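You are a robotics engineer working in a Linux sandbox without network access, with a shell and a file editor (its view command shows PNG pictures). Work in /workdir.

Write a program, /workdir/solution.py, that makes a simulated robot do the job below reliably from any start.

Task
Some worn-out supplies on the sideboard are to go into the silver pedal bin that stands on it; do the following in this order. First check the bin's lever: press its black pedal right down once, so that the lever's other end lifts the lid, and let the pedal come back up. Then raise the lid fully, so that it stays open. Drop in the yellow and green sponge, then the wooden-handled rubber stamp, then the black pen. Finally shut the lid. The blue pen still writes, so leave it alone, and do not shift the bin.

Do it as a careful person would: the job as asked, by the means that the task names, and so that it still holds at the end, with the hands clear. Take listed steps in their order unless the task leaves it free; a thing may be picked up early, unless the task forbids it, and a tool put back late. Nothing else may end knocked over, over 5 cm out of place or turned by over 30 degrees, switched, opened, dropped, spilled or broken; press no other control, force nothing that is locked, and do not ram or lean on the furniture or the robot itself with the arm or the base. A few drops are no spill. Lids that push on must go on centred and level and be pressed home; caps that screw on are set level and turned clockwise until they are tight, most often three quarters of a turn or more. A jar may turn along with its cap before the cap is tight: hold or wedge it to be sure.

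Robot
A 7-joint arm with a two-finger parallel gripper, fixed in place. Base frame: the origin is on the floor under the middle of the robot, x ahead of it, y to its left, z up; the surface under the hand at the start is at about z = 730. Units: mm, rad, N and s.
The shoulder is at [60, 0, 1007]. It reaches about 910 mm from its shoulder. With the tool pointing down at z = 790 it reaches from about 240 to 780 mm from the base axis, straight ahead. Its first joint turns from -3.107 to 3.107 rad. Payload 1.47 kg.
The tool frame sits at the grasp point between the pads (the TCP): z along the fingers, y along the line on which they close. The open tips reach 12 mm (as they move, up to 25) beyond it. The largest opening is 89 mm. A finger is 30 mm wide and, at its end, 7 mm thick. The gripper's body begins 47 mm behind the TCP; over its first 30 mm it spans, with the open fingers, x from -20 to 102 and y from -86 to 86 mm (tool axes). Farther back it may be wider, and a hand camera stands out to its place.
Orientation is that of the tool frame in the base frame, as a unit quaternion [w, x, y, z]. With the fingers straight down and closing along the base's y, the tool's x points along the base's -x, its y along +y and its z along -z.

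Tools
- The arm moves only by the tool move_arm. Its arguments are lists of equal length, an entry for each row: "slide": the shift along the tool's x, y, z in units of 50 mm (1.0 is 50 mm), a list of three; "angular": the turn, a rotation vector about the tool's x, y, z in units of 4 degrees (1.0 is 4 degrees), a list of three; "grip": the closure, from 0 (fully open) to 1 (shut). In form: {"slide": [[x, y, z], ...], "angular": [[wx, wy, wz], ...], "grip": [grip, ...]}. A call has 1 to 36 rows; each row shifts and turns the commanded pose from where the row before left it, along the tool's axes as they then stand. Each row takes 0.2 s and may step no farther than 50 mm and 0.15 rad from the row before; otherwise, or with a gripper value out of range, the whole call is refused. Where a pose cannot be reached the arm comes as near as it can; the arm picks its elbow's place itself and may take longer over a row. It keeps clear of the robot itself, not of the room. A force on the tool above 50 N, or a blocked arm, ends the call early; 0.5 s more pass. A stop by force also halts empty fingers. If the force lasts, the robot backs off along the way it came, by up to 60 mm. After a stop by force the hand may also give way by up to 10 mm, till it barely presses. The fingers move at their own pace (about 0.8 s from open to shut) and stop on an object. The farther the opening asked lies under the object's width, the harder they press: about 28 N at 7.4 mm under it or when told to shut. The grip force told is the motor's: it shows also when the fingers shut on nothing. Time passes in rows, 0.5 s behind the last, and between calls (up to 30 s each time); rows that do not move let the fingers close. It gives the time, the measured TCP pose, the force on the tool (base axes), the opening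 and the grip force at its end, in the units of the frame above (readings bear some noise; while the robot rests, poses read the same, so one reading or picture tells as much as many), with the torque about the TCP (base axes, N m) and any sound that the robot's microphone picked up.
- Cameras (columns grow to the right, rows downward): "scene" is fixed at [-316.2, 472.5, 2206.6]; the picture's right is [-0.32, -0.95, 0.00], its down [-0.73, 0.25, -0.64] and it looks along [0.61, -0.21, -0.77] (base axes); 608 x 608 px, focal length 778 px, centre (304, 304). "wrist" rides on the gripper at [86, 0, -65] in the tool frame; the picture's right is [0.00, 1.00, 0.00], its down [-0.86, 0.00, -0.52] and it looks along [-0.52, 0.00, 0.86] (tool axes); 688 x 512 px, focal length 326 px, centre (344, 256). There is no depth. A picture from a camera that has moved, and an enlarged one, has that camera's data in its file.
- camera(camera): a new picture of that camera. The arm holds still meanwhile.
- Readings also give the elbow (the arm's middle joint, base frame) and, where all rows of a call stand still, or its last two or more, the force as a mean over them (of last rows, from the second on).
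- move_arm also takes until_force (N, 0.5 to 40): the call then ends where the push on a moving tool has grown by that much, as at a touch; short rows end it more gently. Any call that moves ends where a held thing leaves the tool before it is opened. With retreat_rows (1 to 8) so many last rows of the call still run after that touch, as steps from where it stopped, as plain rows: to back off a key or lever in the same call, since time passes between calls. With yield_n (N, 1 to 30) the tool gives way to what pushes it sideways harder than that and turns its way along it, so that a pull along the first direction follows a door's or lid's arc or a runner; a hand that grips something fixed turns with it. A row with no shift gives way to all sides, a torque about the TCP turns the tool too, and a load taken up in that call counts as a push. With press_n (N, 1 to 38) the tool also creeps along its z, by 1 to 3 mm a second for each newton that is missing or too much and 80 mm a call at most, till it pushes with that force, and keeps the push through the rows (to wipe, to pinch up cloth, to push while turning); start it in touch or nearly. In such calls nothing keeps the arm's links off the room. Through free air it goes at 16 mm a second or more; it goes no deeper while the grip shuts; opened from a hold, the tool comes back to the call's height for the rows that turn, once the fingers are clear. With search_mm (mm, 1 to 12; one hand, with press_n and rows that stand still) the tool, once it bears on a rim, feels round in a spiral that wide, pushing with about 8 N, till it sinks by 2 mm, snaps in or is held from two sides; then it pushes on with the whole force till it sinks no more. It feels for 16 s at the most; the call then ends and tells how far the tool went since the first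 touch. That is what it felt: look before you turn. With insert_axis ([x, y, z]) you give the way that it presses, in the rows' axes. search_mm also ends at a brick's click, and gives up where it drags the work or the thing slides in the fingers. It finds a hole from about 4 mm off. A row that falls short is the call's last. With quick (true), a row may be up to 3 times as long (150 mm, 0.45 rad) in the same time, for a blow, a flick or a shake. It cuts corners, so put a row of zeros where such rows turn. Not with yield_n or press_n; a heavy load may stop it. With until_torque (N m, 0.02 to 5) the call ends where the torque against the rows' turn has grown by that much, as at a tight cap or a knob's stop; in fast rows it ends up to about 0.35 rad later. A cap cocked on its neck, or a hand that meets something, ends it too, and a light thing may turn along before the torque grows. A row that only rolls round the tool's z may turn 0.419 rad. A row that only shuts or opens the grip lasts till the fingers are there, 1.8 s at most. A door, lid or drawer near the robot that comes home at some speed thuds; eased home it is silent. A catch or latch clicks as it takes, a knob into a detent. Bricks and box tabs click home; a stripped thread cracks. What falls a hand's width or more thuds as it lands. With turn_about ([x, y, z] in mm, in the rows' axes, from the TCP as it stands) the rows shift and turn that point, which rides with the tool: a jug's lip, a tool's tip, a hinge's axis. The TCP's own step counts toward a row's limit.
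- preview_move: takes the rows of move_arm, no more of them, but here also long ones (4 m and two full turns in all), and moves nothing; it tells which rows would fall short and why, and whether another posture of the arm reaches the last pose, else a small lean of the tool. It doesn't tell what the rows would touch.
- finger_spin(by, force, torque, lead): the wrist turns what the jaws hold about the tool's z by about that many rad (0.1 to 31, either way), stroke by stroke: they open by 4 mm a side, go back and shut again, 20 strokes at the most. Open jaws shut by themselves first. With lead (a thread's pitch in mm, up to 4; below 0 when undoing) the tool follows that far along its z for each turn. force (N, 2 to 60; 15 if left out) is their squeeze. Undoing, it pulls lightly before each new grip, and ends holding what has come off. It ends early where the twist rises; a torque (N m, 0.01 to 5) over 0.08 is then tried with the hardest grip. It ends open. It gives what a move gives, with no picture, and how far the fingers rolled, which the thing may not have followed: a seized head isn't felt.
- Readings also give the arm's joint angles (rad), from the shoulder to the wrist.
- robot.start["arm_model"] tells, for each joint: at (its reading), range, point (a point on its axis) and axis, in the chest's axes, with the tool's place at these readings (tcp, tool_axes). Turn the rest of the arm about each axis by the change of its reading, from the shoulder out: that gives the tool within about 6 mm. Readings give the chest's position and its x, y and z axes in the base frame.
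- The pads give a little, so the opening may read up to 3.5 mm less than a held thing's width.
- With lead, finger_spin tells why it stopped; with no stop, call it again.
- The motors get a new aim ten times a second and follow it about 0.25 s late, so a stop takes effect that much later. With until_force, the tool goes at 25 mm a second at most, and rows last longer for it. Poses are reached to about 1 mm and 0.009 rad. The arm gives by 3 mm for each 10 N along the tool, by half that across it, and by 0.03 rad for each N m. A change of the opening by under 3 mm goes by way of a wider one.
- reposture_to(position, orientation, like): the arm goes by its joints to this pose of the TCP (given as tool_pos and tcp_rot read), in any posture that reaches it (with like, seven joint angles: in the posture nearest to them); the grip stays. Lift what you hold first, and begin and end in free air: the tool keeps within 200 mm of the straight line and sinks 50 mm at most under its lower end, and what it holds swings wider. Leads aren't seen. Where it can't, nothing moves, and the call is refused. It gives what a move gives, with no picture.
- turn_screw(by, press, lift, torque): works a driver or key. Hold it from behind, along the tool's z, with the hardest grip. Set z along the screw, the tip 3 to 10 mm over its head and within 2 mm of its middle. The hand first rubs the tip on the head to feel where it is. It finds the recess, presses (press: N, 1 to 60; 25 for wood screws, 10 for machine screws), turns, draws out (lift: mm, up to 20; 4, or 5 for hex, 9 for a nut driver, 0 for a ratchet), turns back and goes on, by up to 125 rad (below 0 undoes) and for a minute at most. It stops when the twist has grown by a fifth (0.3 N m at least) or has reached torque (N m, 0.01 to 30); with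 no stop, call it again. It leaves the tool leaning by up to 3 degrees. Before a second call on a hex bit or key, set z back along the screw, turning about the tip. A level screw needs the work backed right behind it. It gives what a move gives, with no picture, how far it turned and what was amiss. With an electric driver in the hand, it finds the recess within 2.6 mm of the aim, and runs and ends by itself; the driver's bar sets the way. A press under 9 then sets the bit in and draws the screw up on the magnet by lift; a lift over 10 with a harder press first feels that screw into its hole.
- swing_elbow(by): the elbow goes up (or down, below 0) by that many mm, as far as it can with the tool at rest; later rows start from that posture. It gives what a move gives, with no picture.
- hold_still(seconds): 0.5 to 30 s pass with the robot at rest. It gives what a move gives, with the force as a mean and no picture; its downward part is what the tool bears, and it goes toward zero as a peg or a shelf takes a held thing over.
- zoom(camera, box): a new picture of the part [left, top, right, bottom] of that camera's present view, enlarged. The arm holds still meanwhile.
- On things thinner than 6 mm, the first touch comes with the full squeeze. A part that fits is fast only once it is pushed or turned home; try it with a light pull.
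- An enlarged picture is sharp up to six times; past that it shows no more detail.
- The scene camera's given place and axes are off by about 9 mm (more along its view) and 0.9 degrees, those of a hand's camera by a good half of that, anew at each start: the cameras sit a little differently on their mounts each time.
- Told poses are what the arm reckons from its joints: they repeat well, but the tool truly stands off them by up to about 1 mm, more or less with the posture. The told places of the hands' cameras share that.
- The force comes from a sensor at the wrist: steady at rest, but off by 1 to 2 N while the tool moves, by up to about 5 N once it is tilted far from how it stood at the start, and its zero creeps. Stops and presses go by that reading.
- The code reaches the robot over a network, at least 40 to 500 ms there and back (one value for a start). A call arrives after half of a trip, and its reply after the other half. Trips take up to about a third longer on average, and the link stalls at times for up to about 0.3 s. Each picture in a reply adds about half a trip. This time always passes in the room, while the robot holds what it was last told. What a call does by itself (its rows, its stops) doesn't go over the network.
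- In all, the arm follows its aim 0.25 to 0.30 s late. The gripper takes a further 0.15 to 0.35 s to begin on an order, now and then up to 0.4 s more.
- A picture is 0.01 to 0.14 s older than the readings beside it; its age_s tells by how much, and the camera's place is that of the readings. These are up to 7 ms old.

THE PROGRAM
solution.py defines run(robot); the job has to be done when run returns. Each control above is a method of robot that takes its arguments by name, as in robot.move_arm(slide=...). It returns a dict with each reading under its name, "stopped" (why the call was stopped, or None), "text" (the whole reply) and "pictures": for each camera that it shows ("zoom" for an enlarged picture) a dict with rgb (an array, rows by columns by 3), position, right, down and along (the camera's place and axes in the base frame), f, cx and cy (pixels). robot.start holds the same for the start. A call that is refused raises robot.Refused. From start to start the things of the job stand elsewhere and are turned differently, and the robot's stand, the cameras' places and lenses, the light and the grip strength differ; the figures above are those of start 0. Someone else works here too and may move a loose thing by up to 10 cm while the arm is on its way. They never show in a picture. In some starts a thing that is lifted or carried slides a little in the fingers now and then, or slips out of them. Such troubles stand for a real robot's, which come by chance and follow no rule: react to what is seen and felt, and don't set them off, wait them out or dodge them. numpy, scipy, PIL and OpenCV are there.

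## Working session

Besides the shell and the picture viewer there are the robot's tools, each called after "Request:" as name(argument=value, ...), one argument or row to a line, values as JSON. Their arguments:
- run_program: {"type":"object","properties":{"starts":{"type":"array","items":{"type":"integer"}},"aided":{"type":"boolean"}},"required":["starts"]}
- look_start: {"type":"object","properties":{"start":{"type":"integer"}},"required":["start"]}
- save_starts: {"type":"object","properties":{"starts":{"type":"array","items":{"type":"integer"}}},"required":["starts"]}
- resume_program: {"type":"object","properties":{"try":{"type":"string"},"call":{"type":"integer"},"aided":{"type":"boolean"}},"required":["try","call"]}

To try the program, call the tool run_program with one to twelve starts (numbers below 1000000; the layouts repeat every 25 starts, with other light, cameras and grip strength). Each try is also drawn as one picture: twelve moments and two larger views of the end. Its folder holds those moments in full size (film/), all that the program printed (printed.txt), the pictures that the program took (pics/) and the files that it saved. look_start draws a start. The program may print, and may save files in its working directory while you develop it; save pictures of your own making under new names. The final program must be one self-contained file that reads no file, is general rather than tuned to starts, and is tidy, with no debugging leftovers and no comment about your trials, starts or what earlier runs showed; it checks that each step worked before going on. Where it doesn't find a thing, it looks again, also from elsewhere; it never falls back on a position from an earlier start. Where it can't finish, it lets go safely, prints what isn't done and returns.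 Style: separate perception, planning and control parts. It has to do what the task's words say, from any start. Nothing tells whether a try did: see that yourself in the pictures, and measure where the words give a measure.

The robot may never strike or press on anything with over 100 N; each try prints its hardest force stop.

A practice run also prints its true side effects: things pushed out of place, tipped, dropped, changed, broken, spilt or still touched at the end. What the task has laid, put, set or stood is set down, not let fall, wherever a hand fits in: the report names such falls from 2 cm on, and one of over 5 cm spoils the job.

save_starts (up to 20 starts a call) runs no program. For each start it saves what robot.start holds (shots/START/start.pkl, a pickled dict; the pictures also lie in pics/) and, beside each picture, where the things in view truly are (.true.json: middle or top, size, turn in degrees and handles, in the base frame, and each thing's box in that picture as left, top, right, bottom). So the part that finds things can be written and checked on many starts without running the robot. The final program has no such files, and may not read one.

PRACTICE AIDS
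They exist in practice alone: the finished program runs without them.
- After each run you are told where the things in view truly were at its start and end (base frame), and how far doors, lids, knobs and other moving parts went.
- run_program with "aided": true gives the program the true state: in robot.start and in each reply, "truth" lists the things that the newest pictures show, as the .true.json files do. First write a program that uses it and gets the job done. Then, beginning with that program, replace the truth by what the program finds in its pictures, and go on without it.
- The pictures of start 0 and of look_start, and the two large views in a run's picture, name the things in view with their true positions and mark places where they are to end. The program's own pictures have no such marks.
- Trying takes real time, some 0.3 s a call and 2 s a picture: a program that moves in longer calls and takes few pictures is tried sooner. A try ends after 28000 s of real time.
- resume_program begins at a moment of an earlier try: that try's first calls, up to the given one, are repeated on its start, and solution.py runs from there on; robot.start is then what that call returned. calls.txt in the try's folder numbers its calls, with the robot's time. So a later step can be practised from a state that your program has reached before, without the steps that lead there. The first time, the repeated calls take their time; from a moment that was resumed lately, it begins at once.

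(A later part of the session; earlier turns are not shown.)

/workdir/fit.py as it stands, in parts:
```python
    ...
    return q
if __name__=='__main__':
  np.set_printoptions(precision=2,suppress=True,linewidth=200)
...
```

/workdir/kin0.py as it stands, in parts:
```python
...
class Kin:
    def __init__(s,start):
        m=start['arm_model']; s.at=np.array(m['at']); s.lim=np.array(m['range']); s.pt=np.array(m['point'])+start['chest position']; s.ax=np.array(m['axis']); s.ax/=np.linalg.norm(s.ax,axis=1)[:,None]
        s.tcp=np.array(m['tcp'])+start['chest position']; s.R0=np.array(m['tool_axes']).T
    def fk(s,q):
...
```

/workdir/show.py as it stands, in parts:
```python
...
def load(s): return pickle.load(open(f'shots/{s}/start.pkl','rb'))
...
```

View /workdir/my/m.png

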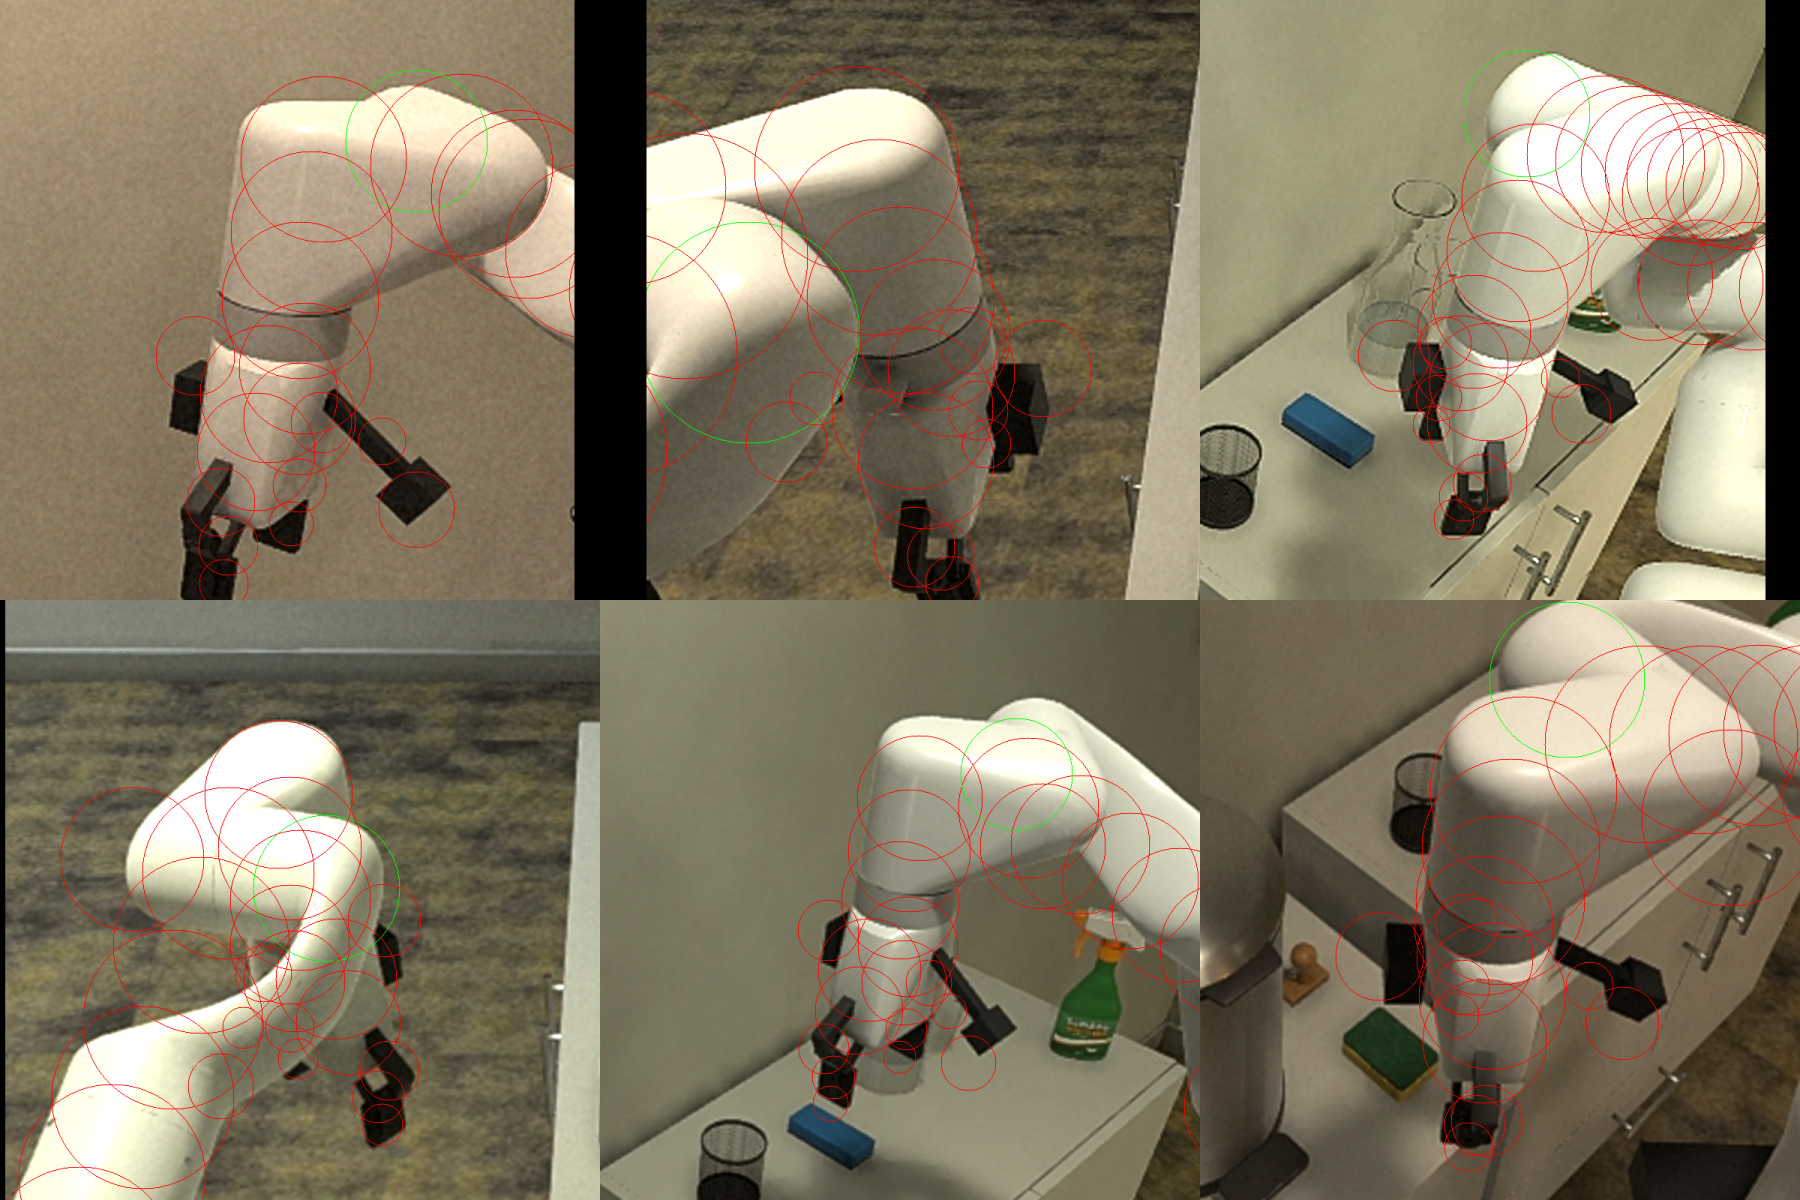

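```bash
mkdir -p /workdir/src; cd /workdir/src; cat > a_common.py <<'E'
"""Pedal bin job: try the pedal, raise the lid, drop in sponge, stamp and black pen, shut the lid.

The parts, in this order: shapes and frames, perception, planning, control, the job.
Units are mm, rad, N and s. Places are in the robot's base frame unless said otherwise.
"""
import itertools
from dataclasses import dataclass, field, replace

import cv2
import numpy as np
from scipy import ndimage, optimize
from scipy.spatial.transform import Rotation

# ======================================================================================
# Shapes and frames
# ======================================================================================

UP = np.array([0.0, 0.0, 1.0])
TABLE_Z = 730.0

# The bin, in its own frame: origin under its middle, x towards the pedal, z up.
BIN_RADIUS = 125.0
BIN_HEIGHT = 345.0
PEDAL_NEAR, PEDAL_FAR, PEDAL_HALF_WIDTH = 123.0, 177.0, 46.0
PEDAL_BOTTOM, PEDAL_TOP = 34.0, 44.0
PEDAL_TRAVEL = 26.0
HINGE = np.array([-125.0, 0.0, 349.0])

# The lid, in its own frame: origin on the hinge, x towards the tab, z out of its top.
LID_OPEN = np.radians(94.0)
LID_UNDERSIDE, LID_EDGE_TOP, LID_DOME_TOP = -4.0, 10.0, 32.0
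TAB_NEAR, TAB_FAR, TAB_HALF_WIDTH = 250.0, 275.0, 39.0
TAB_BOTTOM, TAB_TOP = -1.5, 5.5

# The hand, in the tool frame.
FULL_OPENING = 88.7
FINGER_HALF_WIDTH = 15.0
CAMERA_PLACE = np.array([86.0, 0.0, -65.0])
CAMERA_VIEW = np.array([-0.516, 0.0, 0.857])


class JobFailed(Exception):
    """A step could not be done or confirmed."""


def unit(vector):
    vector = np.asarray(vector, float)
    return vector / np.linalg.norm(vector, axis=-1, keepdims=True)


def heading(angle):
    return np.array([np.cos(angle), np.sin(angle), 0.0])


def turn(rotation_vector):
    return Rotation.from_rotvec(rotation_vector).as_matrix()


def turn_between(first, second):
    """Rotation vector, in the axes of `first`, that turns it into `second`."""
    return Rotation.from_matrix(first.T @ second).as_rotvec()


def tool_axes(pointing, closing):
    """Tool orientation whose fingers point along `pointing` and close as near to `closing` as can be."""
    z = unit(pointing)
    y = unit(closing - z * (closing @ z))
    return np.column_stack([np.cross(y, z), y, z])


def tip_reach(opening):
    """How far the fingertips stand beyond the TCP: they ride on 55 mm parallel links."""
    return np.sqrt(55.0 ** 2 - (opening / 2 - 8.9) ** 2) - 30.0


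@dataclass(frozen=True)
class Pose:
    place: np.ndarray
    axes: np.ndarray

    def to_base(self, points):
        return np.asarray(points, float) @ self.axes.T + self.place

    def to_local(self, points):
        return (np.asarray(points, float) - self.place) @ self.axes

    def shifted(self, shift):
        return Pose(self.place + shift, self.axes)

    def backed_off(self, distance):
        return self.shifted(-distance * self.axes[:, 2])


@dataclass(frozen=True)
class Bin:
    x: float
    y: float
    yaw: float
    lid: float = 0.0

    @property
    def frame(self):
        return Pose(np.array([self.x, self.y, TABLE_Z]), turn(UP * self.yaw))

    @property
    def front(self):
        return heading(self.yaw)

    @property
    def mouth(self):
        return np.array([self.x, self.y, TABLE_Z + BIN_HEIGHT])

    def lid_frame(self, angle=None):
        angle = self.lid if angle is None else angle
        return Pose(self.frame.to_base(HINGE), self.frame.axes @ turn([0.0, -angle, 0.0]))


@dataclass(frozen=True)
class Rest:
    """One way in which a thing can lie, in a frame on the table under the spot where it is gripped."""
    parts: tuple          # the corner points of each convex part
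    grip_height: float    # of the TCP over the table
    grip_width: float     # across the frame's y, along which the fingers close
    any_way_round: bool = False


@dataclass(frozen=True)
class Item:
    name: str
    rest: Rest
    x: float
    y: float
    yaw: float
    match: float = 1.0

    @property
    def frame(self):
        return Pose(np.array([self.x, self.y, TABLE_Z]), turn(UP * self.yaw))

    @property
    def points(self):
        return self.frame.to_base(np.vstack(self.rest.parts))


def box_corners(low, high):
    return np.array(list(itertools.product(*zip(low, high))), float)


def ring(radius, height, count=12):
    angles = np.linspace(0, 2 * np.pi, count, endpoint=False)
    return np.column_stack([radius * np.cos(angles), radius * np.sin(angles), np.full(count, height)])


def sponge_rests():
    def rest(length, width, height):
        block = box_corners([-length / 2, -width / 2, 0], [length / 2, width / 2, height])
        return Rest((block,), max(27.0, height - 15.0), width)
    return rest(90, 60, 32), rest(90, 32, 60), rest(60, 32, 90)


def stamp_rests():
    knob_height, knob_radius = 61.0, 16.0
    foot = box_corners([-31, -16, 0], [31, 16, 18])
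    neck = np.vstack([ring(8, 18), ring(8, 40)])
    knob = np.vstack([ring(8, 38)] + [ring(knob_radius * np.cos(a), knob_height + knob_radius * np.sin(a))
                                      for a in np.radians([-30, 0, 30, 60])])

    def lying(tipping):
        parts = [(part - [0, 0, knob_height]) @ tipping.T for part in (foot, neck, knob)]
        lift = -np.vstack(parts)[:, 2].min()
        return Rest(tuple(part + [0, 0, lift] for part in parts), lift + 12.0, 2 * knob_radius)

    standing = Rest((foot, neck, knob), knob_height, 2 * knob_radius, any_way_round=True)
    on_long_side = lying(turn([0, np.pi / 2, 0]) @ turn([0, 0, np.pi / 2]))
    on_short_side = lying(turn([0, np.radians(109), 0]))
    return standing, on_long_side, on_short_side


def pen_rests():
    barrel = np.vstack([ring(radius, along, 8) for radius, along in ((2, -69), (5, -56), (5, 56), (2, 69))])
    return (Rest((barrel[:, [2, 0, 1]] + [0, 0, 5],), 26.0, 10.0),)


SPONGE, STAMP, PEN = "sponge", "rubber stamp", "black pen"
RESTS = {SPONGE: sponge_rests(), STAMP: stamp_rests(), PEN: pen_rests()}


E
cat > c_planning.py <<'E'
# ======================================================================================
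# Planning
# ======================================================================================

NEUTRAL_JOINTS = np.array([0.0, -0.5, 0.0, 1.7, 0.0, 1.9, 0.0])
LEAST_CLEARANCE, AMPLE_CLEARANCE = 4.0, 45.0
ROOM_BEHIND_BIN = 196.0       # a bin stands with its back to the wall: nothing goes farther back
CLUTTER_HEIGHT = 110.0        # reckoned with wherever the table is not known to be clear
TRAVEL_HEIGHT = TABLE_Z + BIN_HEIGHT + 110.0
LOOK_HEIGHT = 85.0            # of the hand over a grip, for the last look
LID_OPENING = 46.0            # of the fingers while they have the lid's tab between them

# Balls round the hand, as x, y, z, radius in the tool frame.
HAND_BALLS = np.array([
    [0, 0, -250, 42], [0, 0, -210, 44], [0, 0, -170, 42], [0, 15, -125, 38], [0, -15, -125, 38],
    [0, 25, -85, 34], [0, -25, -85, 34], [92, 0, -70, 22], [60, 0, -100, 14], [-48, 0, -105, 26]], float)


@dataclass
class Stroke:
    """Straight moves through some poses. With `touching`, the fingers are meant to meet something."""
    poses: list
    opening: float = FULL_OPENING
    touching: bool = False


@dataclass
class Option:
    """One way to do a step: where it begins, the strokes from there, and how much it is disliked."""
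    start: Pose
    strokes: list = field(default_factory=list)
    dislike: float = 0.0
    choice: object = None
    route: list = None


def subdivide(start, poses, step, angle_step):
    """The poses along straight moves from `start` through `poses`, no farther apart than the steps."""
    dense = []
    for goal in poses:
        shift, rotation = goal.place - start.place, turn_between(start.axes, goal.axes)
        count = max(1, int(np.ceil(max(np.linalg.norm(shift) / step, np.linalg.norm(rotation) / angle_step))))
        shares = np.arange(1, count + 1)[:, None] / count
        dense += map(Pose, start.place + shares * shift, start.axes @ turn(shares * rotation))
        start = goal
    return dense


class Kinematics:
    """The arm's geometry, for many postures at once."""

    def __init__(self, start):
        model, chest = start["arm_model"], np.array(start["chest position"], float)
        self.zero = np.array(model["at"], float)
        self.limits = np.array(model["range"], float)
        self.points = np.array(model["point"], float) + chest
        self.axes = unit(model["axis"])
        self.tcp = np.array(model["tcp"], float) + chest
        self.tool = Rotation.from_matrix(np.array(model["tool_axes"], float).T).as_matrix()
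        self.shoulder = self.points[1]

    def forward(self, joints):
        """TCP, tool axes, and a point on and the direction of each joint's axis."""
        rotation, shift = np.tile(np.eye(3), (len(joints), 1, 1)), np.zeros((len(joints), 3))
        points, axes = [], []
        for index, (point, axis) in enumerate(zip(self.points, self.axes)):
            points.append(rotation @ point + shift)
            axes.append(rotation @ axis)
            rotation = rotation @ turn(np.outer(joints[:, index] - self.zero[index], axis))
            shift = points[-1] - rotation @ point
        return rotation @ self.tcp + shift, rotation @ self.tool, np.stack(points, 1), np.stack(axes, 1)

    def follow(self, joints, place, axes, rounds=3):
        """Move to a pose as the arm does, by the least joint motion. Gives the joints and the miss in mm."""
        for _ in range(rounds):
            tcp, tool, points, joint_axes = self.forward(joints)
            twist = 0.5 * np.cross(tool, axes, axis=1).sum(2)
            error = np.hstack([(place - tcp) / 1000, twist])
            jacobian = np.concatenate([np.cross(joint_axes, tcp[:, None] - points) / 1000, joint_axes], 2)
            gram = jacobian.transpose(0, 2, 1) @ jacobian + 1e-5 * np.eye(6)
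            joints = joints + np.clip((jacobian @ np.linalg.solve(gram, error[..., None]))[..., 0], -0.5, 0.5)
        return joints, np.linalg.norm(error * [1000, 1000, 1000, 250, 250, 250], axis=1)

    def arm_balls(self, joints):
        """Balls round the elbow, the forearm and the wrist, as (postures, balls, 4)."""
        _, _, points, axes = self.forward(joints)
        elbow, wrist, forearm, bend = points[:, 3], points[:, 5], axes[:, 4], axes[:, 5]
        balls = [(elbow - 60 * axes[:, 3], 58), (elbow + 60 * axes[:, 3], 58), (wrist + 10 * bend, 44),
                 (wrist - 60 * bend, 42), (wrist - 70 * forearm - 60 * bend, 36)]
        balls += [(wrist - back * forearm, 52) for back in (130, 190, 250, 310)]
        return np.stack([np.column_stack([centre, np.full(len(centre), radius)]) for centre, radius in balls], 1)


def linkage_balls(opening):
    """Balls round the fingers' links, then the six round the fingers, as (openings, balls, 4)."""
    half, reach, one = opening / 2, tip_reach(opening), np.ones_like(opening)
    sides = (1, -1)
    links = [[0 * one, side * (44 + 0.55 * half), -66 * one, 20 * one] for side in sides]
    links += [[0 * one, side * (half + 16), reach - 52, 19 * one] for side in sides]
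    fingers = [[0 * one, side * (half + 3), reach - 28, 15 * one] for side in sides]
    fingers += [[x * one, side * (half + 3), reach - 7, 8 * one] for side in sides for x in (-9, 9)]
    return np.array(links + fingers).transpose(2, 0, 1)


def box_distance(points, low, high):
    outside = np.maximum(np.asarray(low) - points, points - np.asarray(high))
    return np.linalg.norm(np.maximum(outside, 0), axis=-1) + np.minimum(outside.max(-1), 0)


def cylinder_distance(points, radius, bottom, top, bore=None):
    """Distance from an upright cylinder round the origin, or from a tube if it has a bore."""
    section = np.stack([np.hypot(points[..., 0], points[..., 1]), points[..., 2]], -1)
    return box_distance(section, [-radius if bore is None else bore, bottom], [radius, top])


@dataclass
class Room:
    """What the arm has to keep clear of."""
    bin: Bin
    items: list = field(default_factory=list)
    clear_spots: list = field(default_factory=list)

    def distance(self, points, hollow=False):
        """From the bin, its lid and the items. `hollow` lets the hand into the open bin."""
        local, on_lid = self.bin.frame.to_local(points), self.bin.lid_frame().to_local(points)
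        on_disc = on_lid + [HINGE[0], 0, 0]
        distances = [
            cylinder_distance(local, BIN_RADIUS + 2, -100, BIN_HEIGHT, BIN_RADIUS - 12 if hollow else None),
            box_distance(local, [0, -PEDAL_HALF_WIDTH, -100], [PEDAL_FAR, PEDAL_HALF_WIDTH, PEDAL_TOP]),
            cylinder_distance(on_disc, BIN_RADIUS + 1, LID_UNDERSIDE, LID_EDGE_TOP),
            cylinder_distance(on_disc, BIN_RADIUS - 30, LID_UNDERSIDE, LID_DOME_TOP),
            box_distance(on_lid, [TAB_NEAR, -TAB_HALF_WIDTH, TAB_BOTTOM], [TAB_FAR, TAB_HALF_WIDTH, TAB_TOP])]
        for item in self.items:
            corners = np.vstack(item.rest.parts)
            distances.append(box_distance(item.frame.to_local(points), corners.min(0), corners.max(0)))
        return np.min(distances, 0)

    def wall_distance(self, points):
        return self.bin.frame.to_local(points)[..., 0] + ROOM_BEHIND_BIN

    def clutter_distance(self, points):
        """From whatever may stand beside the stretch of table that the job's things lie on."""
        across = self.bin.frame.to_local(points)[..., 1]
        known = [-BIN_RADIUS, BIN_RADIUS] + [self.bin.frame.to_local(spot)[1] for spot in self.clear_spots]
        inside = np.minimum(across - min(known), max(known) - across) + 120.0
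        above = points[..., 2] - TABLE_Z - CLUTTER_HEIGHT
        return np.hypot(np.maximum(inside, 0), np.maximum(above, 0)) + np.minimum(np.maximum(inside, above), 0)


def crowding(clearance):
    """Cost of passing near something, infinite where it is too near."""
    shortfall = np.clip(1 - clearance / AMPLE_CLEARANCE, 0, None)
    return np.where(clearance < LEAST_CLEARANCE, np.inf, 20 * shortfall ** 2)


class Planner:
    """Picks, among the options for a step, the one that the arm can do with most room to spare."""

    def __init__(self, kinematics, home):
        self.kinematics = kinematics
        self.home = home

    def choose(self, joints, pose, opening, options, room, load=None, routed=True, keep=36):
        """The best option with its route from `pose`, or None. `load` are balls held in the hand."""
        tracks = [self._track(option.start, [Stroke([option.start], opening)] + option.strokes)
                  for option in options]
        costs = self._hand_cost(self._stack(tracks), room, load) + [option.dislike for option in options]
        costs += self._reach_cost(tracks)
        shortlist = [options[index] for index in np.argsort(costs)[:keep] if np.isfinite(costs[index])]
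        plans = [replace(option, route=route) for option in shortlist
                 for route in (self._routes(pose, option.start, room) if routed else [[option.start]])]
        if not plans:
            return None
        tracks = self._stack([self._track(pose, [Stroke(plan.route, opening)] + plan.strokes) for plan in plans])
        costs = self._hand_cost(tracks, room, load) + [plan.dislike for plan in plans]
        fit = np.flatnonzero(np.isfinite(costs))
        if len(fit):
            costs[fit] += self._arm_cost(joints, [values[fit] for values in tracks], room)
        best = int(np.argmin(costs))
        return plans[best] if np.isfinite(costs[best]) else None

    def neutral(self):
        """A pose at the home place, and joints for it that are far from all their limits."""
        outward = unit((self.home - self.kinematics.shoulder) * [1, 1, 0])
        joints = NEUTRAL_JOINTS + np.arctan2(outward[1], outward[0]) * np.eye(7)[0]
        return Pose(self.home, tool_axes(-UP, np.cross(outward, UP))), joints

    def _routes(self, start, goal, room):
        """Ways from one pose to another: straight, over the top, round the front, by the home place."""
        top = max(start.place[2], goal.place[2], TRAVEL_HEIGHT)
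        before_bin = room.bin.frame.to_base([BIN_RADIUS + 170, 0, 0])
        before_bin[2] = max(start.place[2], goal.place[2])
        over = [np.append(pose.place[:2], top) for pose in (start, goal)]
        swing = np.cross(start.axes[:, 2], goal.axes[:, 2])
        swing *= np.arctan2(np.linalg.norm(swing), start.axes[:, 2] @ goal.axes[:, 2]) / (np.linalg.norm(swing) + 1e-12)
        roll = turn_between(turn(swing) @ start.axes, goal.axes)[2]
        rolls = [roll] if abs(roll) < 1.0 else [roll, roll - np.sign(roll) * 2 * np.pi]
        for vias, roll in itertools.product(([], over, [before_bin], [self.home]), rolls):
            corners = np.array([start.place, *vias, goal.place])
            lengths = np.cumsum(np.append(0, np.linalg.norm(np.diff(corners, axis=0), axis=1) + 1e-3))
            shares = np.union1d(lengths / lengths[-1], np.linspace(0, 1, 2 + int(abs(roll) * 1.5)))[1:, None]
            places = np.column_stack([np.interp(shares[:, 0] * lengths[-1], lengths, axis) for axis in corners.T])
            yield list(map(Pose, places, turn(shares * swing) @ start.axes @ turn(shares * roll * UP)))

    @staticmethod
    def _track(pose, strokes):
        samples = []
        for stroke in strokes:
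            samples += [(sample.place, sample.axes, stroke.opening, stroke.touching)
                        for sample in subdivide(pose, stroke.poses, 30.0, 0.2)]
            pose = stroke.poses[-1]
        return samples

    @staticmethod
    def _stack(tracks):
        length = max(map(len, tracks))
        padded = [track + track[-1:] * (length - len(track)) for track in tracks]
        return [np.array([[sample[part] for sample in track] for track in padded]) for part in range(4)]

    def _reach_cost(self, tracks):
        """Rough cost of stretching the arm out or folding it up, from where the wrist has to be."""
        places, axes, _, _ = self._stack(tracks)
        to_wrist = places - 247 * axes[..., 2] - self.kinematics.shoulder
        along = np.sum(to_wrist * axes[..., 2], -1)
        aside = np.sqrt(np.maximum(np.sum(to_wrist ** 2, -1) - along ** 2, 0))
        stretch, fold = np.hypot(along, aside - 76).max(1), np.hypot(along, aside).min(1)
        cost = np.clip((stretch - 590) / 25, 0, None) ** 2 + np.clip((260 - fold) / 30, 0, None) ** 2
        return np.where(stretch > 648, np.inf, cost)

    def _hand_cost(self, tracks, room, load):
        places, axes, openings, touching = tracks
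        links = linkage_balls(openings.ravel()).reshape(*openings.shape, -1, 4)
        rigid = HAND_BALLS if load is None else np.vstack([load, HAND_BALLS])
        balls = np.concatenate([np.broadcast_to(rigid, (*openings.shape, *rigid.shape)), links], 2)
        centres = places[:, :, None] + balls[..., :3] @ axes.transpose(0, 1, 3, 2)
        radii = balls[..., 3]
        in_bin = touching[..., None] & (load is not None)
        things = np.where(in_bin, room.distance(centres, hollow=True), room.distance(centres)) - radii
        table = centres[..., 2] - TABLE_Z - radii
        base = np.linalg.norm((centres - self.kinematics.shoulder) * [1, 1, 0], axis=-1) - 90 - radii
        base = np.where(centres[..., 2] < self.kinematics.shoulder[2] + 200, base, np.inf)
        clearance = np.minimum(np.minimum(things, table + 10), base)
        if load is None:
            clearance[..., -6:] = np.where(touching[..., None], np.inf, clearance[..., -6:])
        clearance = np.minimum(clearance, room.wall_distance(centres) - radii + 10)
        clutter = np.clip(1 - (room.clutter_distance(centres) - radii) / 20, 0, 3).max((1, 2))
        nearest = clearance.min(2)
        return crowding(nearest.min(1)) + crowding(nearest).mean(1) + 3 * clutter

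    def _arm_cost(self, joints, tracks, room):
        places, axes, _, _ = tracks
        joints = np.tile(joints, (len(places), 1))
        low, high = self.kinematics.limits.T
        travel, jerk, miss = np.zeros((3, len(places)))
        margin, clearance = np.full((2, len(places)), np.inf)
        for index in range(places.shape[1]):
            before = joints
            joints, missed = self.kinematics.follow(joints, places[:, index], axes[:, index])
            moved = np.abs(joints - before)
            travel, jerk, miss = travel + moved.sum(1), np.maximum(jerk, moved.max(1)), np.maximum(miss, missed)
            margin = np.minimum(margin, np.minimum(joints - low, high - joints).min(1))
            balls = self.kinematics.arm_balls(joints)
            centres = balls[..., :3]
            distance = np.min([room.distance(centres), room.wall_distance(centres), room.clutter_distance(centres)], 0)
            clearance = np.minimum(clearance, (distance - balls[..., 3]).min(1))
        awkward = np.abs(joints - NEUTRAL_JOINTS)[:, [2, 4]].sum(1)
        cost = (crowding(clearance - 5) + 0.12 * travel + 0.5 * awkward + 20 * np.clip(jerk - 0.3, 0, None)
                + 8 * np.clip(1 - margin / 0.35, 0, None) ** 2)
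        return np.where((miss > 1.5) | (margin < 0.04), np.inf, cost)


def leanings(direction, angles, count):
    """Directions that lean from `direction` by the given degrees, to `count` sides; with the lean in degrees."""
    across = unit(np.cross(direction, [0.31, 0.95, 0.0]))
    for angle in angles:
        for side in np.linspace(0, 2 * np.pi, count if angle else 1, endpoint=False):
            yield turn(turn(direction * side) @ across * np.radians(angle)) @ direction, angle


def look_options(target, direction, distance, leans=(0, 15, 30)):
    """Poses in which the hand's camera has `target` in the middle of its picture."""
    camera = tool_axes(CAMERA_VIEW, np.array([0.0, 1.0, 0.0]))
    options = []
    for view, lean in leanings(unit(direction), leans, 6):
        for roll in np.linspace(0, 2 * np.pi, 8, endpoint=False):
            axes = tool_axes(view, np.array([0.31, 0.95, 0.0])) @ turn(UP * roll) @ camera.T
            pose = Pose(target - view * distance - axes @ CAMERA_PLACE, axes)
            options.append(Option(pose, dislike=lean / 6 + 2 * (1 + axes[2, 2])))
    return options


def pedal_pose(bin_, axes, height):
    """The pose with the shut fingers' lowest edge `height` over the pedal's tread."""
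    corners = box_corners([-FINGER_HALF_WIDTH, -7, tip_reach(0.0)], [FINGER_HALF_WIDTH, 7, tip_reach(0.0)]) @ axes.T
    lowest = corners[np.argsort(corners[:, 2])[:4]].mean(0)
    lowest[2] = corners[:, 2].min()
    return Pose(bin_.frame.to_base([PEDAL_FAR - 19, 0, PEDAL_TOP + height]) - lowest, axes)


def pedal_option(bin_, axes, dislike=0.0):
    over, down = pedal_pose(bin_, axes, 12.0), pedal_pose(bin_, axes, -PEDAL_TRAVEL)
    start = over.backed_off(LOOK_HEIGHT)
    return Option(start, [Stroke([over, down, over, start], 0.0, touching=True)], dislike, axes)


def pedal_options(bin_):
    """The hand leans back from the bin, which stands right behind the pedal."""
    options = []
    for lean, swing, roll in itertools.product((20, 27, 34), (-25, 0, 25), (0, 90, 180, 270)):
        away = heading(bin_.yaw + np.radians(swing))
        pointing = -UP * np.cos(np.radians(lean)) - away * np.sin(np.radians(lean))
        axes = tool_axes(pointing, away) @ turn(UP * np.radians(roll))
        options.append(pedal_option(bin_, axes, lean / 10 + abs(swing) / 25))
    return options


@dataclass(frozen=True)
class LidHold:
    """How the open fingers keep the lid's tab loosely between them all along its arc.

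    `around` is how far to the tab's side the hand stands, and `under` how far it comes from beneath the
    lid, each in degrees with the lid shut and with it open. `flip` puts the camera on the other side.
    """
    around: tuple
    under: tuple
    flip: int

    def pose(self, bin_, angle):
        """The pose in which the lower finger bears the lid at `angle`."""
        share = np.clip(angle / LID_OPEN, 0, 1)
        around, under = (np.radians(np.interp(share, [0, 1], ends)) for ends in (self.around, self.under))
        inward = -heading(around)
        pointing = inward * np.cos(under) + UP * np.sin(under)
        upper = tool_axes(pointing, UP)[:, 1]
        tip = np.array([TAB_FAR - 13 + 6 * np.sin(around) ** 4, (TAB_HALF_WIDTH - 15) * np.sin(around), TAB_BOTTOM])
        tip += inward * LID_OPENING * max(np.sin(under), 0) + UP * 13 * min(np.tan(under), 0)
        tcp = tip + upper * LID_OPENING / 2 - pointing * tip_reach(LID_OPENING)
        lid = bin_.lid_frame(angle)
        return Pose(lid.to_base(tcp), lid.axes @ tool_axes(pointing, self.flip * UP))


LID_SLACK = np.radians(2.2)       # the lower finger keeps this far from the lid on its way in and out
LID_STANDOFF = 70.0


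def lid_option(bin_, hold, goal, dislike=0.0):
    """Go in at the tab, take the lid from where it is to `goal`, and come out."""
    first = bin_.lid - LID_SLACK
    last = goal if goal > bin_.lid else goal - LID_SLACK
    count = 2 + int(abs(last - first) / np.radians(5))
    arc = [hold.pose(bin_, angle) for angle in np.linspace(first, last, count)]
    free = hold.pose(bin_, goal - LID_SLACK)
    strokes = [Stroke(poses, LID_OPENING, touching=True)
               for poses in (arc[:1], arc[1:], [free, free.backed_off(LID_STANDOFF)])]
    return Option(arc[0].backed_off(LID_STANDOFF), strokes, dislike, hold)


def lid_options(bin_, goal):
    options = []
    for side, flip in itertools.product((1, -1), (1, -1)):
        for shut_around, open_around, shut_under, open_under in itertools.product(
                (0, 20, 40), (30, 60, 90, 105), (-10, -25), (35, 45)):
            hold = LidHold((side * shut_around, side * open_around), (shut_under, open_under), flip)
            options.append(lid_option(bin_, hold, goal, shut_around / 30 + (open_under - 35) / 20))
    return options


def grip_opening(item):
    return min(FULL_OPENING, item.rest.grip_width + 30.0)


def grip_pose(item, axes):
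    """The pose for gripping, with the fingertips no lower than just over the table."""
    half = grip_opening(item) / 2 + 7
    reach = tip_reach(max(item.rest.grip_width - 15, 18.0))
    tips = box_corners([-FINGER_HALF_WIDTH, -half, reach], [FINGER_HALF_WIDTH, half, reach]) @ axes.T
    height = max(item.rest.grip_height, 1.5 - tips[:, 2].min())
    middle = min(item.rest.grip_height, np.vstack(item.rest.parts)[:, 2].max() / 2 + 25 * item.rest.any_way_round)
    return Pose(item.frame.to_base([0, 0, middle]) + axes[:, 2] * (height - middle) / axes[2, 2], axes)


def grip_option(item, choice, dislike=0.0):
    """`choice` is the turn about the vertical from the item's frame, and the hand's lean about its y and x."""
    yaw, lean_y, lean_x = np.radians(choice)
    axes = tool_axes(-UP, heading(item.yaw + yaw + np.pi / 2)) @ turn([0, lean_y, 0]) @ turn([lean_x, 0, 0])
    grip = grip_pose(item, axes)
    start = grip.backed_off(LOOK_HEIGHT)
    return Option(start, [Stroke([grip.backed_off(45), grip, start], grip_opening(item), touching=True)], dislike, choice)


def grip_options(item):
    yaws = range(0, 360, 30) if item.rest.any_way_round else (0, 180)
    low = item.rest.grip_height < 40
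    sideways = (0, -7, 7, -14, 14, -22, 22) if low else (0, -15, 15)
    return [grip_option(item, (yaw, lean_y, lean_x), (lean_y / 17) ** 2 + (lean_x / (5 if low else 12)) ** 2)
            for yaw, lean_y, lean_x in itertools.product(yaws, (0, -12, 12, -24, 24, -36, 36, -48, 48), sideways)]


def load_balls(item, grip):
    """Balls round a held item, in the tool frame."""
    points = grip.to_local(item.points)
    return np.column_stack([points, np.full(len(points), 4.0)])[::max(1, len(points) // 16)]


def drop_option(bin_, axes, load, opening, dislike=0.0):
    """Lower the held thing into the middle of the bin's mouth, and come back up."""
    held = load[:, :3] @ axes.T
    middle = (held.min(0) + held.max(0)) / 2
    inside = Pose(bin_.mouth + 8 * bin_.front - middle * [1, 1, 0] - 10 * UP, axes)
    start = inside.shifted(UP * (55 - held[:, 2].min()))
    return Option(start, [Stroke([inside, start], opening + 25, touching=True)], dislike, axes)


def drop_options(bin_, load, opening):
    return [drop_option(bin_, tool_axes(pointing, heading(yaw)), load, opening, lean / 12)
            for pointing, lean in leanings(-UP, (0, 14, 28, 42), 8)
            for yaw in bin_.yaw + np.linspace(0, 2 * np.pi, 8, endpoint=False)]


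E
```

```text
(no output)
```

```bash
cd /workdir/src; python3 - <<'E'
s=open('a_common.py').read()
s=s.replace('''    grip_height: float    # of the TCP over the table
    grip_width: float     # across the frame's y, along which the fingers close
''','''    grip_height: float    # of the spot over the table
    grip_depth: float     # how far the fingertips go past the spot, if the table lets them
    grip_width: float     # along the frame's y, on which the fingers close
''')
s=s.replace("return Rest((block,), max(27.0, height - 15.0), width)","return Rest((block,), height - 16.0, 11.0, width)")
s=s.replace("for part in parts), lift + 12.0, 2 * knob_radius)","for part in parts), lift, 14.0, 2 * knob_radius)")
s=s.replace("knob_height, 2 * knob_radius, any_way_round=True)","knob_height, 22.0, 2 * knob_radius, any_way_round=True)")
s=s.replace("+ [0, 0, 5],), 26.0, 10.0),)","+ [0, 0, 5],), 5.0, 5.0, 10.0),)")
open('a_common.py','w').write(s)
s=open('c_planning.py').read()
a=s.index('def grip_pose'); b=s.index('def grip_option(')
s=s[:a]+'''def grip_pose(item, axes):
    """The pose for gripping, with the fingertips no lower than just over the table."""
    half, reach = grip_opening(item) / 2 + 5, tip_reach(max(item.rest.grip_width - 15, 18.0))
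    spot = item.frame.to_base([0, 0, item.rest.grip_height])
    pose = Pose(spot, axes).backed_off(reach - item.rest.grip_depth)
    tips = pose.to_base(box_corners([-FINGER_HALF_WIDTH, -half, reach], [FINGER_HALF_WIDTH, half, reach]))
    return pose.backed_off(max(0.0, TABLE_Z + TIP_GAP - tips[:, 2].min()) / -axes[2, 2])


'''+s[b:]
s=s.replace("LID_OPENING = 46.0 ","TIP_GAP = 1.5                 # between the fingertips and the table\nLID_OPENING = 46.0 ")
s=s.replace('''    def choose(self, joints, pose, opening, options, room, load=None, routed=True, keep=36):
        """The best option with its route from `pose`, or None. `load` are balls held in the hand."""''','''    def rank(self, joints, pose, opening, options, room, load=None, keep=36):
        """The options that can be done, best first, each with a route from `pose`. `load` are balls in the hand."""''')
s=s.replace('''        plans = [replace(option, route=route) for option in shortlist
                 for route in (self._routes(pose, option.start, room) if routed else [[option.start]])]
        if not plans:
            return None''','''        plans = [replace(option, route=route) for option in shortlist
                 for route in self._routes(pose, option.start, room)]
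        if not plans:
            return []''')
s=s.replace('''        best = int(np.argmin(costs))
        return plans[best] if np.isfinite(costs[best]) else None''','''        return [replace(plans[index], dislike=costs[index]) for index in np.argsort(costs) if np.isfinite(costs[index])]''')
open('c_planning.py','w').write(s)
E
cat > d_control.py <<'E'
# ======================================================================================
# Control
# ======================================================================================

ROWS_PER_CALL = 36
TRAVEL_STEP, CARRY_STEP, NEAR_STEP, FEEL_STEP = 36.0, 24.0, 14.0, 2.5      # mm in a row of 0.2 s


class Arm:
    """Turns poses into rows, and keeps track of the pose that the robot was last told."""

    def __init__(self, robot):
        self.robot = robot
        self.reading = robot.start
        self.aim = self.pose
        self.opening = FULL_OPENING

    @property
    def pose(self):
        w, x, y, z = self.reading["tcp_rot"]
        return Pose(np.array(self.reading["tool_pos"], float), Rotation.from_quat([x, y, z, w]).as_matrix())

    @property
    def joints(self):
        return np.array(self.reading["joint angles"], float)

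    @property
    def width(self):
        return self.reading["width"]

    def look(self, camera="wrist"):
        picture = self.robot.camera(camera=camera)["pictures"][camera]
        return View.of(picture, self.pose if camera == "wrist" else None, self.width)

    def can_follow(self, poses):
        """Asks the robot whether it can go through the poses, which also covers keeping clear of itself."""
        picks = np.unique(np.linspace(0, len(poses) - 1, ROWS_PER_CALL).round().astype(int))
        try:
            reply = self.robot.preview_move(**self._rows([poses[index] for index in picks]))
        except self.robot.Refused:
            return False
        return "would fall short" not in reply

    def move(self, poses, step, until_force=None, loaded=False):
        """Go through the poses. Gives None on arrival, else why the arm stopped.

        With `loaded`, the tool bears on something, so it may rightly stand off its aim.
        """
        guard = {} if until_force is None else {"until_force": until_force}
        dense = subdivide(self.aim, poses, step, min(0.14, step / 150))
        for first in range(0, len(dense), ROWS_PER_CALL):
            part = dense[first:first + ROWS_PER_CALL]
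            self.reading = self.robot.move_arm(**self._rows(part), **guard)
            self.aim = part[-1]
            miss = np.linalg.norm(self.pose.place - self.aim.place)
            twist = np.linalg.norm(turn_between(self.aim.axes, self.pose.axes))
            stopped = self.reading["stopped"]
            if stopped or (not loaded and (miss > 2.5 or twist > 0.015)):
                self.aim = self.pose
            if stopped or (not loaded and (miss > 12 or twist > 0.06)):
                return stopped or "the arm fell short"
        return None

    def set_opening(self, opening):
        if opening != self.opening:
            self.opening = opening
            self.reading = self.robot.move_arm(**self._rows([self.aim]))

    def rest(self, seconds=0.5):
        self.reading = self.robot.hold_still(seconds=seconds)

    def reposture(self, pose, joints):
        x, y, z, w = Rotation.from_matrix(pose.axes).as_quat().tolist()
        try:
            self.reading = self.robot.reposture_to(
                position=pose.place.tolist(), orientation=[w, x, y, z], like=joints.tolist())
        except self.robot.Refused:
            return
        self.aim = self.pose

    def _rows(self, poses):
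        pairs = list(zip([self.aim] + poses[:-1], poses))
        return {"slide": [(before.to_local(after.place) / 50).tolist() for before, after in pairs],
                "angular": [(np.degrees(turn_between(before.axes, after.axes)) / 4).tolist() for before, after in pairs],
                "grip": [float(np.clip(1 - self.opening / FULL_OPENING, 0, 1))] * len(poses)}


E
cat > ../fake.py <<'E'
"""Offline check of the planner: runs the step sequence on kinematics only."""
import sys, time, numpy as np, pickle
exec(open('src/a_common.py').read()); exec(open('src/c_planning.py').read())
np.set_printoptions(precision=2,suppress=True,linewidth=200)
st=pickle.load(open('shots/0/start.pkl','rb')); K=Kinematics(st)
STANDS={0:(540,300,180,[327,4,1229]),1:(590,250,180,[325,-28,1229]),23:(640,250,180,[430,-51,1229]),4:(735,42,135,[326,26,1229]),6:(665,-170,135,[421,96,1229])}
def run(x,y,yaw,home,shift=None,verbose=True):
    b=Bin(x,y,np.radians(yaw)); pl=Planner(K,np.array(home,float)); pose,q=pl.neutral()
    q=K.follow(q[None],pose.place[None],pose.axes[None],20)[0][0]
    def item(n,l,a,i):
        p=b.frame.to_base([*l,0])+(0 if shift is None else shift[i]); return Item(n,RESTS[n][0],p[0],p[1],b.yaw+np.radians(a))
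    items=[item(SPONGE,(130,210),0,0),item(STAMP,(-10,210),90,1),item(PEN,(149,-175),90,2)]
    room=Room(b,list(items),[i.frame.place for i in items]); S=dict(q=q,pose=pose,ok=True)
    def do(tag,opts,opening,load=None):
        t=time.time(); r=pl.rank(S['q'],S['pose'],opening,opts(),room,load)
        if not r:
            S['pose'],q=pl.neutral(); S['q']=K.follow(q[None],S['pose'].place[None],S['pose'].axes[None],20)[0][0]
            r=pl.rank(S['q'],S['pose'],opening,opts(),room,load); tag+='(N)'
        if not r: print('   ',tag,'NONE'); S['ok']=False; return None
        p=r[0]
        for s in Planner._track(S['pose'],[Stroke(p.route)]+p.strokes): S['q']=K.follow(S['q'][None],s[0][None],s[1][None])[0][0]
        S['pose']=Pose(s[0],s[1])
        if verbose or '(N)' in tag or p.dislike>25: print('   ',tag,len(r),'cost %.1f'%p.dislike,'z',p.start.axes[:,2],'x',p.start.axes[:,0],p.choice if not isinstance(p.choice,np.ndarray) else '','q',S['q'],'%.1fs'%(time.time()-t))
        return p
    do('look',lambda:look_options(b.frame.to_base([130,0,200]),-b.front*0.8-UP,400),88.7)
    do('pedal',lambda:pedal_options(b),0.)
    do('open',lambda:lid_options(room.bin,LID_OPEN),46.); room.bin=replace(b,lid=LID_OPEN)
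    for it in items:
        room.items.remove(it)
        p=do('grip '+it.name,lambda:grip_options(it),88.7)
        if p is None: continue
        load=load_balls(it,p.strokes[0].poses[1])
        do('drop',lambda:drop_options(room.bin,load,it.rest.grip_width),it.rest.grip_width,load)
    do('shut',lambda:lid_options(room.bin,0.),46.)
    return S['ok']
if __name__=='__main__':
    for s,a in STANDS.items():
        print(s); run(*a)
E
cd ..; time python3 fake.py
```

```text
0
    look 175 cost 0.5 z [ 0.14  0.13 -0.98] x [-0.97  0.21 -0.12] None q [ 0.92 -0.52  0.07  1.93 -0.02  1.54 -1.96] 0.8s
    pedal 21 cost 23.8 z [ 0.56 -0.   -0.83] x [-0.83 -0.   -0.56]  q [ 0.55 -0.25  0.43  2.66 -0.84  0.52 -1.45] 0.1s
    open 131 cost 7.2 z [ 0.92 -0.   -0.39] x [0. 1. 0.] LidHold(around=(0, 30), under=(-25, 45), flip=1) q [ 0.46  0.18 -0.05  0.99  0.08  1.12 -0.95] 2.7s
    grip sponge 64 cost 2.3 z [ 0.21 -0.   -0.98] x [-0.98  0.   -0.21] (180, -12, 0) q [ 0.75 -0.36 -0.53  2.83 -0.51  0.48 -2.48] 0.9s
    drop 98 cost 1.7 z [ 0.  0. -1.] x [-1.  0.  0.]  q [ 0.77  0.43 -0.33  0.94  0.14  1.79 -2.64] 0.9s
    grip rubber stamp 48 cost 3.9 z [-0.04  0.32 -0.94] x [ 0.85 -0.49 -0.21] (240, -12, 15) q [ 0.34  0.26 -0.36  2.03  0.51  0.99  0.23] 0.8s
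    drop 72 cost 1.8 z [ 0.  0. -1.] x [-1.  0.  0.]  q [ 0.53  0.5   0.02  0.7  -0.01  1.95 -2.59] 1.1s
    grip black pen 28 cost 11.0 z [ 0.12 -0.4  -0.91] x [-0.   -0.91  0.41] (180, 24, 7) q [ 1.09  0.93  0.08  1.02 -0.35  1.55  2.77] 0.8s
    drop 42 cost 1.8 z [ 0.  0. -1.] x [ 0.71 -0.71  0.  ]  q [ 0.64  0.5  -0.14  0.72  0.07  1.92  1.32] 1.0s
    shut 107 cost 10.4 z [ 0.55  0.83 -0.05] x [0.03 0.04 1.  ] LidHold(around=(0, 90), under=(-25, 35), flip=1) q [ 0.73 -0.68  0.46  2.54 -1.01  0.93  0.13] 2.4s
1
    look 176 cost 0.5 z [ 0.14  0.13 -0.98] x [-0.97  0.21 -0.12] None q [ 0.83 -0.54 -0.02  1.95 -0.03  1.54 -2.13] 0.7s
    pedal 16 cost 23.4 z [ 0.56 -0.   -0.83] x [-0.83 -0.   -0.56]  q [ 0.36 -0.28  0.38  2.71 -0.9   0.37 -1.6 ] 0.1s
    open 125 cost 8.3 z [ 0.92 -0.   -0.39] x [-0. -1.  0.] LidHold(around=(0, 60), under=(-25, 45), flip=-1) q [-0.06  0.08  0.23  1.34  0.75  0.8   1.92] 2.8s
    grip sponge 49 cost 1.8 z [ 0.21 -0.   -0.98] x [ 0.98 -0.    0.21] (0, 12, 0) q [ 0.19 -0.18 -0.09  2.72 -0.1   0.4   0.19] 0.9s
    drop 91 cost 1.7 z [ 0.  0. -1.] x [0.71 0.71 0.  ]  q [ 0.45  0.55  0.    0.72  0.    1.87 -0.34] 0.8s
    grip rubber stamp 35 cost 3.5 z [-0.04  0.32 -0.94] x [ 0.85 -0.49 -0.21] (240, -12, 15) q [ 0.13  0.41 -0.26  1.79  0.49  1.09  0.18] 0.8s
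    drop 76 cost 2.4 z [ 0.23 -0.08 -0.97] x [ 0.69 -0.69  0.22]  q [ 0.65  0.37 -0.17  0.95 -0.12  1.65  1.26] 1.0s
    grip black pen 62 cost 3.8 z [ 0.12 -0.21 -0.97] x [-0.   -0.98  0.21] (180, 12, 7) q [ 0.91  0.57  0.07  1.61 -0.29  1.09  2.68] 0.6s
    drop 68 cost 2.6 z [ 0.11 -0.22 -0.97] x [-0.   -0.98  0.22]  q [ 0.64  0.52 -0.14  0.81 -0.18  1.82  2.04] 1.0s
    shut 106 cost 10.4 z [ 0.55  0.83 -0.05] x [0.03 0.04 1.  ] LidHold(around=(0, 90), under=(-25, 35), flip=1) q [ 0.93 -0.72  0.11  2.62 -1.24  0.92  0.13] 2.0s
23
    look 156 cost 0.6 z [ 0.14  0.13 -0.98] x [-0.97  0.21 -0.12] None q [ 0.58 -0.43  0.07  1.87  0.04  1.51 -2.29] 0.7s
    pedal 19 cost 22.3 z [ 0.56 -0.   -0.83] x [-0.83 -0.   -0.56]  q [ 0.11 -0.15  0.52  2.59 -0.96  0.33 -1.63] 0.1s
    open 108 cost 8.4 z [ 0.92 -0.   -0.39] x [-0. -1.  0.] LidHold(around=(0, 60), under=(-25, 45), flip=-1) q [-0.09  0.29  0.31  1.08  0.63  0.83  1.99] 2.7s
    grip sponge 54 cost 1.7 z [ 0.21 -0.   -0.98] x [ 0.98 -0.    0.21] (0, 12, 0) q [ 0.05 -0.03  0.05  2.55 -0.05  0.41  0.14] 0.9s
    drop 92 cost 2.8 z [ 0.08  0.23 -0.97] x [0.69 0.69 0.22]  q [ 0.31  0.5   0.04  0.87  0.17  1.61 -0.43] 0.8s
    grip rubber stamp 51 cost 3.3 z [-0.04  0.32 -0.94] x [ 0.85 -0.49 -0.21] (240, -12, 15) q [ 0.03  0.57 -0.16  1.54  0.45  1.16  0.23] 0.7s
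    drop 74 cost 2.4 z [ 0.22  0.11 -0.97] x [ 0.98 -0.    0.22]  q [ 0.37  0.5   0.11  0.78 -0.05  1.62  0.44] 1.0s
    grip black pen 47 cost 4.4 z [ 0.12 -0.21 -0.97] x [-0.   -0.98  0.21] (180, 12, 7) q [ 0.67  0.7   0.31  1.43 -0.46  1.18  2.69] 0.8s
    drop 52 cost 3.7 z [ 0.23 -0.08 -0.97] x [ 0.69 -0.69  0.22]  q [ 0.37  0.46  0.19  0.95 -0.27  1.57  1.29] 1.1s
    shut 85 cost 10.6 z [ 0.55  0.83 -0.05] x [0.03 0.04 1.  ] LidHold(around=(0, 90), under=(-25, 35), flip=1) q [-0.4  -1.23  1.09  2.61  0.81  0.34 -1.37] 2.3s
4
    look 129 cost 0.5 z [ 0.26  0.03 -0.96] x [-0.42  0.9  -0.09] None q [ 0.47 -0.02  0.05  1.5  -0.11  1.41 -1.5 ] 0.7s
    pedal 24 cost 20.8 z [ 0.4  -0.4  -0.83] x [-0.59  0.59 -0.56]  q [ 0.51  0.32  0.    1.97 -0.8   0.85 -1.3 ] 0.2s
    open 53 cost 7.6 z [ 0.65 -0.65 -0.39] x [0.71 0.71 0.  ] LidHold(around=(0, 60), under=(-25, 45), flip=1) q [-0.13  0.18  0.03  1.27  0.1   0.53 -0.49] 2.8s
    grip sponge 94 cost 1.0 z [ 0.  0. -1.] x [-0.71  0.71  0.  ] (180, 0, 0) q [ 0.16  0.07 -0.2   2.34  0.02  0.72 -2.41] 0.9s
    drop 37 cost 7.1 z [ 0.42  0.21 -0.88] x [ 0.9  -0.    0.43]  q [ 0.07  0.37 -0.11  1.15  0.28  1.2  -0.11] 0.6s
    grip rubber stamp 67 cost 3.4 z [ 0.2   0.26 -0.94] x [-0.25  0.94  0.21] (60, 12, -15) q [-0.25  0.27 -0.12  2.02  0.49  0.82 -2.5 ] 0.8s
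    drop 41 cost 4.7 z [ 0.45 -0.15 -0.88] x [ 0.89 -0.    0.45]  q [ 0.12  0.31 -0.01  1.22 -0.21  1.17  0.19] 0.7s
    grip black pen 12 cost 15.6 z [ 0.17 -0.17 -0.97] x [-0.71 -0.71  0.  ] (180, 0, 14) q [ 0.49  1.13 -0.05  0.68 -0.2   1.26  2.89] 0.3s
    drop 15 cost 6.1 z [ 0.42  0.21 -0.88] x [ 0.9  -0.    0.43]  q [ 0.01  0.34 -0.03  1.17  0.25  1.2  -0.1 ] 0.6s
    shut 74 cost 10.3 z [ 0.98  0.2  -0.05] x [0.05 0.   1.  ] LidHold(around=(0, 90), under=(-25, 35), flip=1) q [-0.03  0.18  0.86  1.82 -1.32  1.51  0.37] 2.0s
6
    look 144 cost 0.6 z [-0.02 -0.25 -0.97] x [-0.89  0.44 -0.09] None q [ 0.41 -0.09 -0.14  1.5  -0.25  1.81 -2.45] 0.6s
    pedal 24 cost 22.1 z [ 0.4  -0.4  -0.83] x [-0.59  0.59 -0.56]  q [ 0.19 -0.07 -0.14  2.5  -1.03  0.52 -1.44] 0.1s
    open 55 cost 8.4 z [ 0.65 -0.65 -0.39] x [0.71 0.71 0.  ] LidHold(around=(0, 105), under=(-25, 45), flip=1) q [ 1.46 -0.88 -1.36  1.77  0.15 -0.2  -0.84] 2.9s
    grip sponge 101 cost 2.3 z [ 0.15 -0.15 -0.98] x [ 0.69 -0.69  0.21] (0, 12, 0) q [-0.82 -0.1   0.29  2.62 -0.07  0.41  0.32] 0.8s
    drop 94 cost 2.9 z [ 0.22  0.11 -0.97] x [ 0.98 -0.    0.22]  q [-0.55  0.47  0.34  0.96  0.01  1.55 -0.26] 0.8s
    grip rubber stamp 41 cost 3.5 z [ 0.2   0.26 -0.94] x [-0.25  0.94  0.21] (60, 12, -15) q [-1.22  0.5   0.52  1.75  0.11  0.99 -2.62] 0.9s
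    drop 69 cost 2.7 z [ 0.23 -0.08 -0.97] x [ 0.97 -0.    0.23]  q [-0.54  0.44  0.42  0.92 -0.21  1.57 -0.2 ] 1.2s
    grip black pen 32 cost 12.3 z [-0.06 -0.23 -0.97] x [-0.69 -0.69  0.21] (180, 12, 7) q [-0.12  0.85  0.53  1.23 -0.62  1.33  2.83] 0.6s
    drop 68 cost 3.4 z [ 0.22  0.11 -0.97] x [0.69 0.69 0.23]  q [-0.6   0.47  0.42  0.97 -0.03  1.55 -1.02] 1.0s
    shut 95 cost 9.9 z [ 0.98  0.2  -0.05] x [0.05 0.   1.  ] LidHold(around=(0, 90), under=(-25, 35), flip=1) q [-1.17 -1.35  1.14  2.51  0.74  0.49 -1.18] 1.9s
real	0m54.931s
user	0m51.980s
sys	0m1.865s
```

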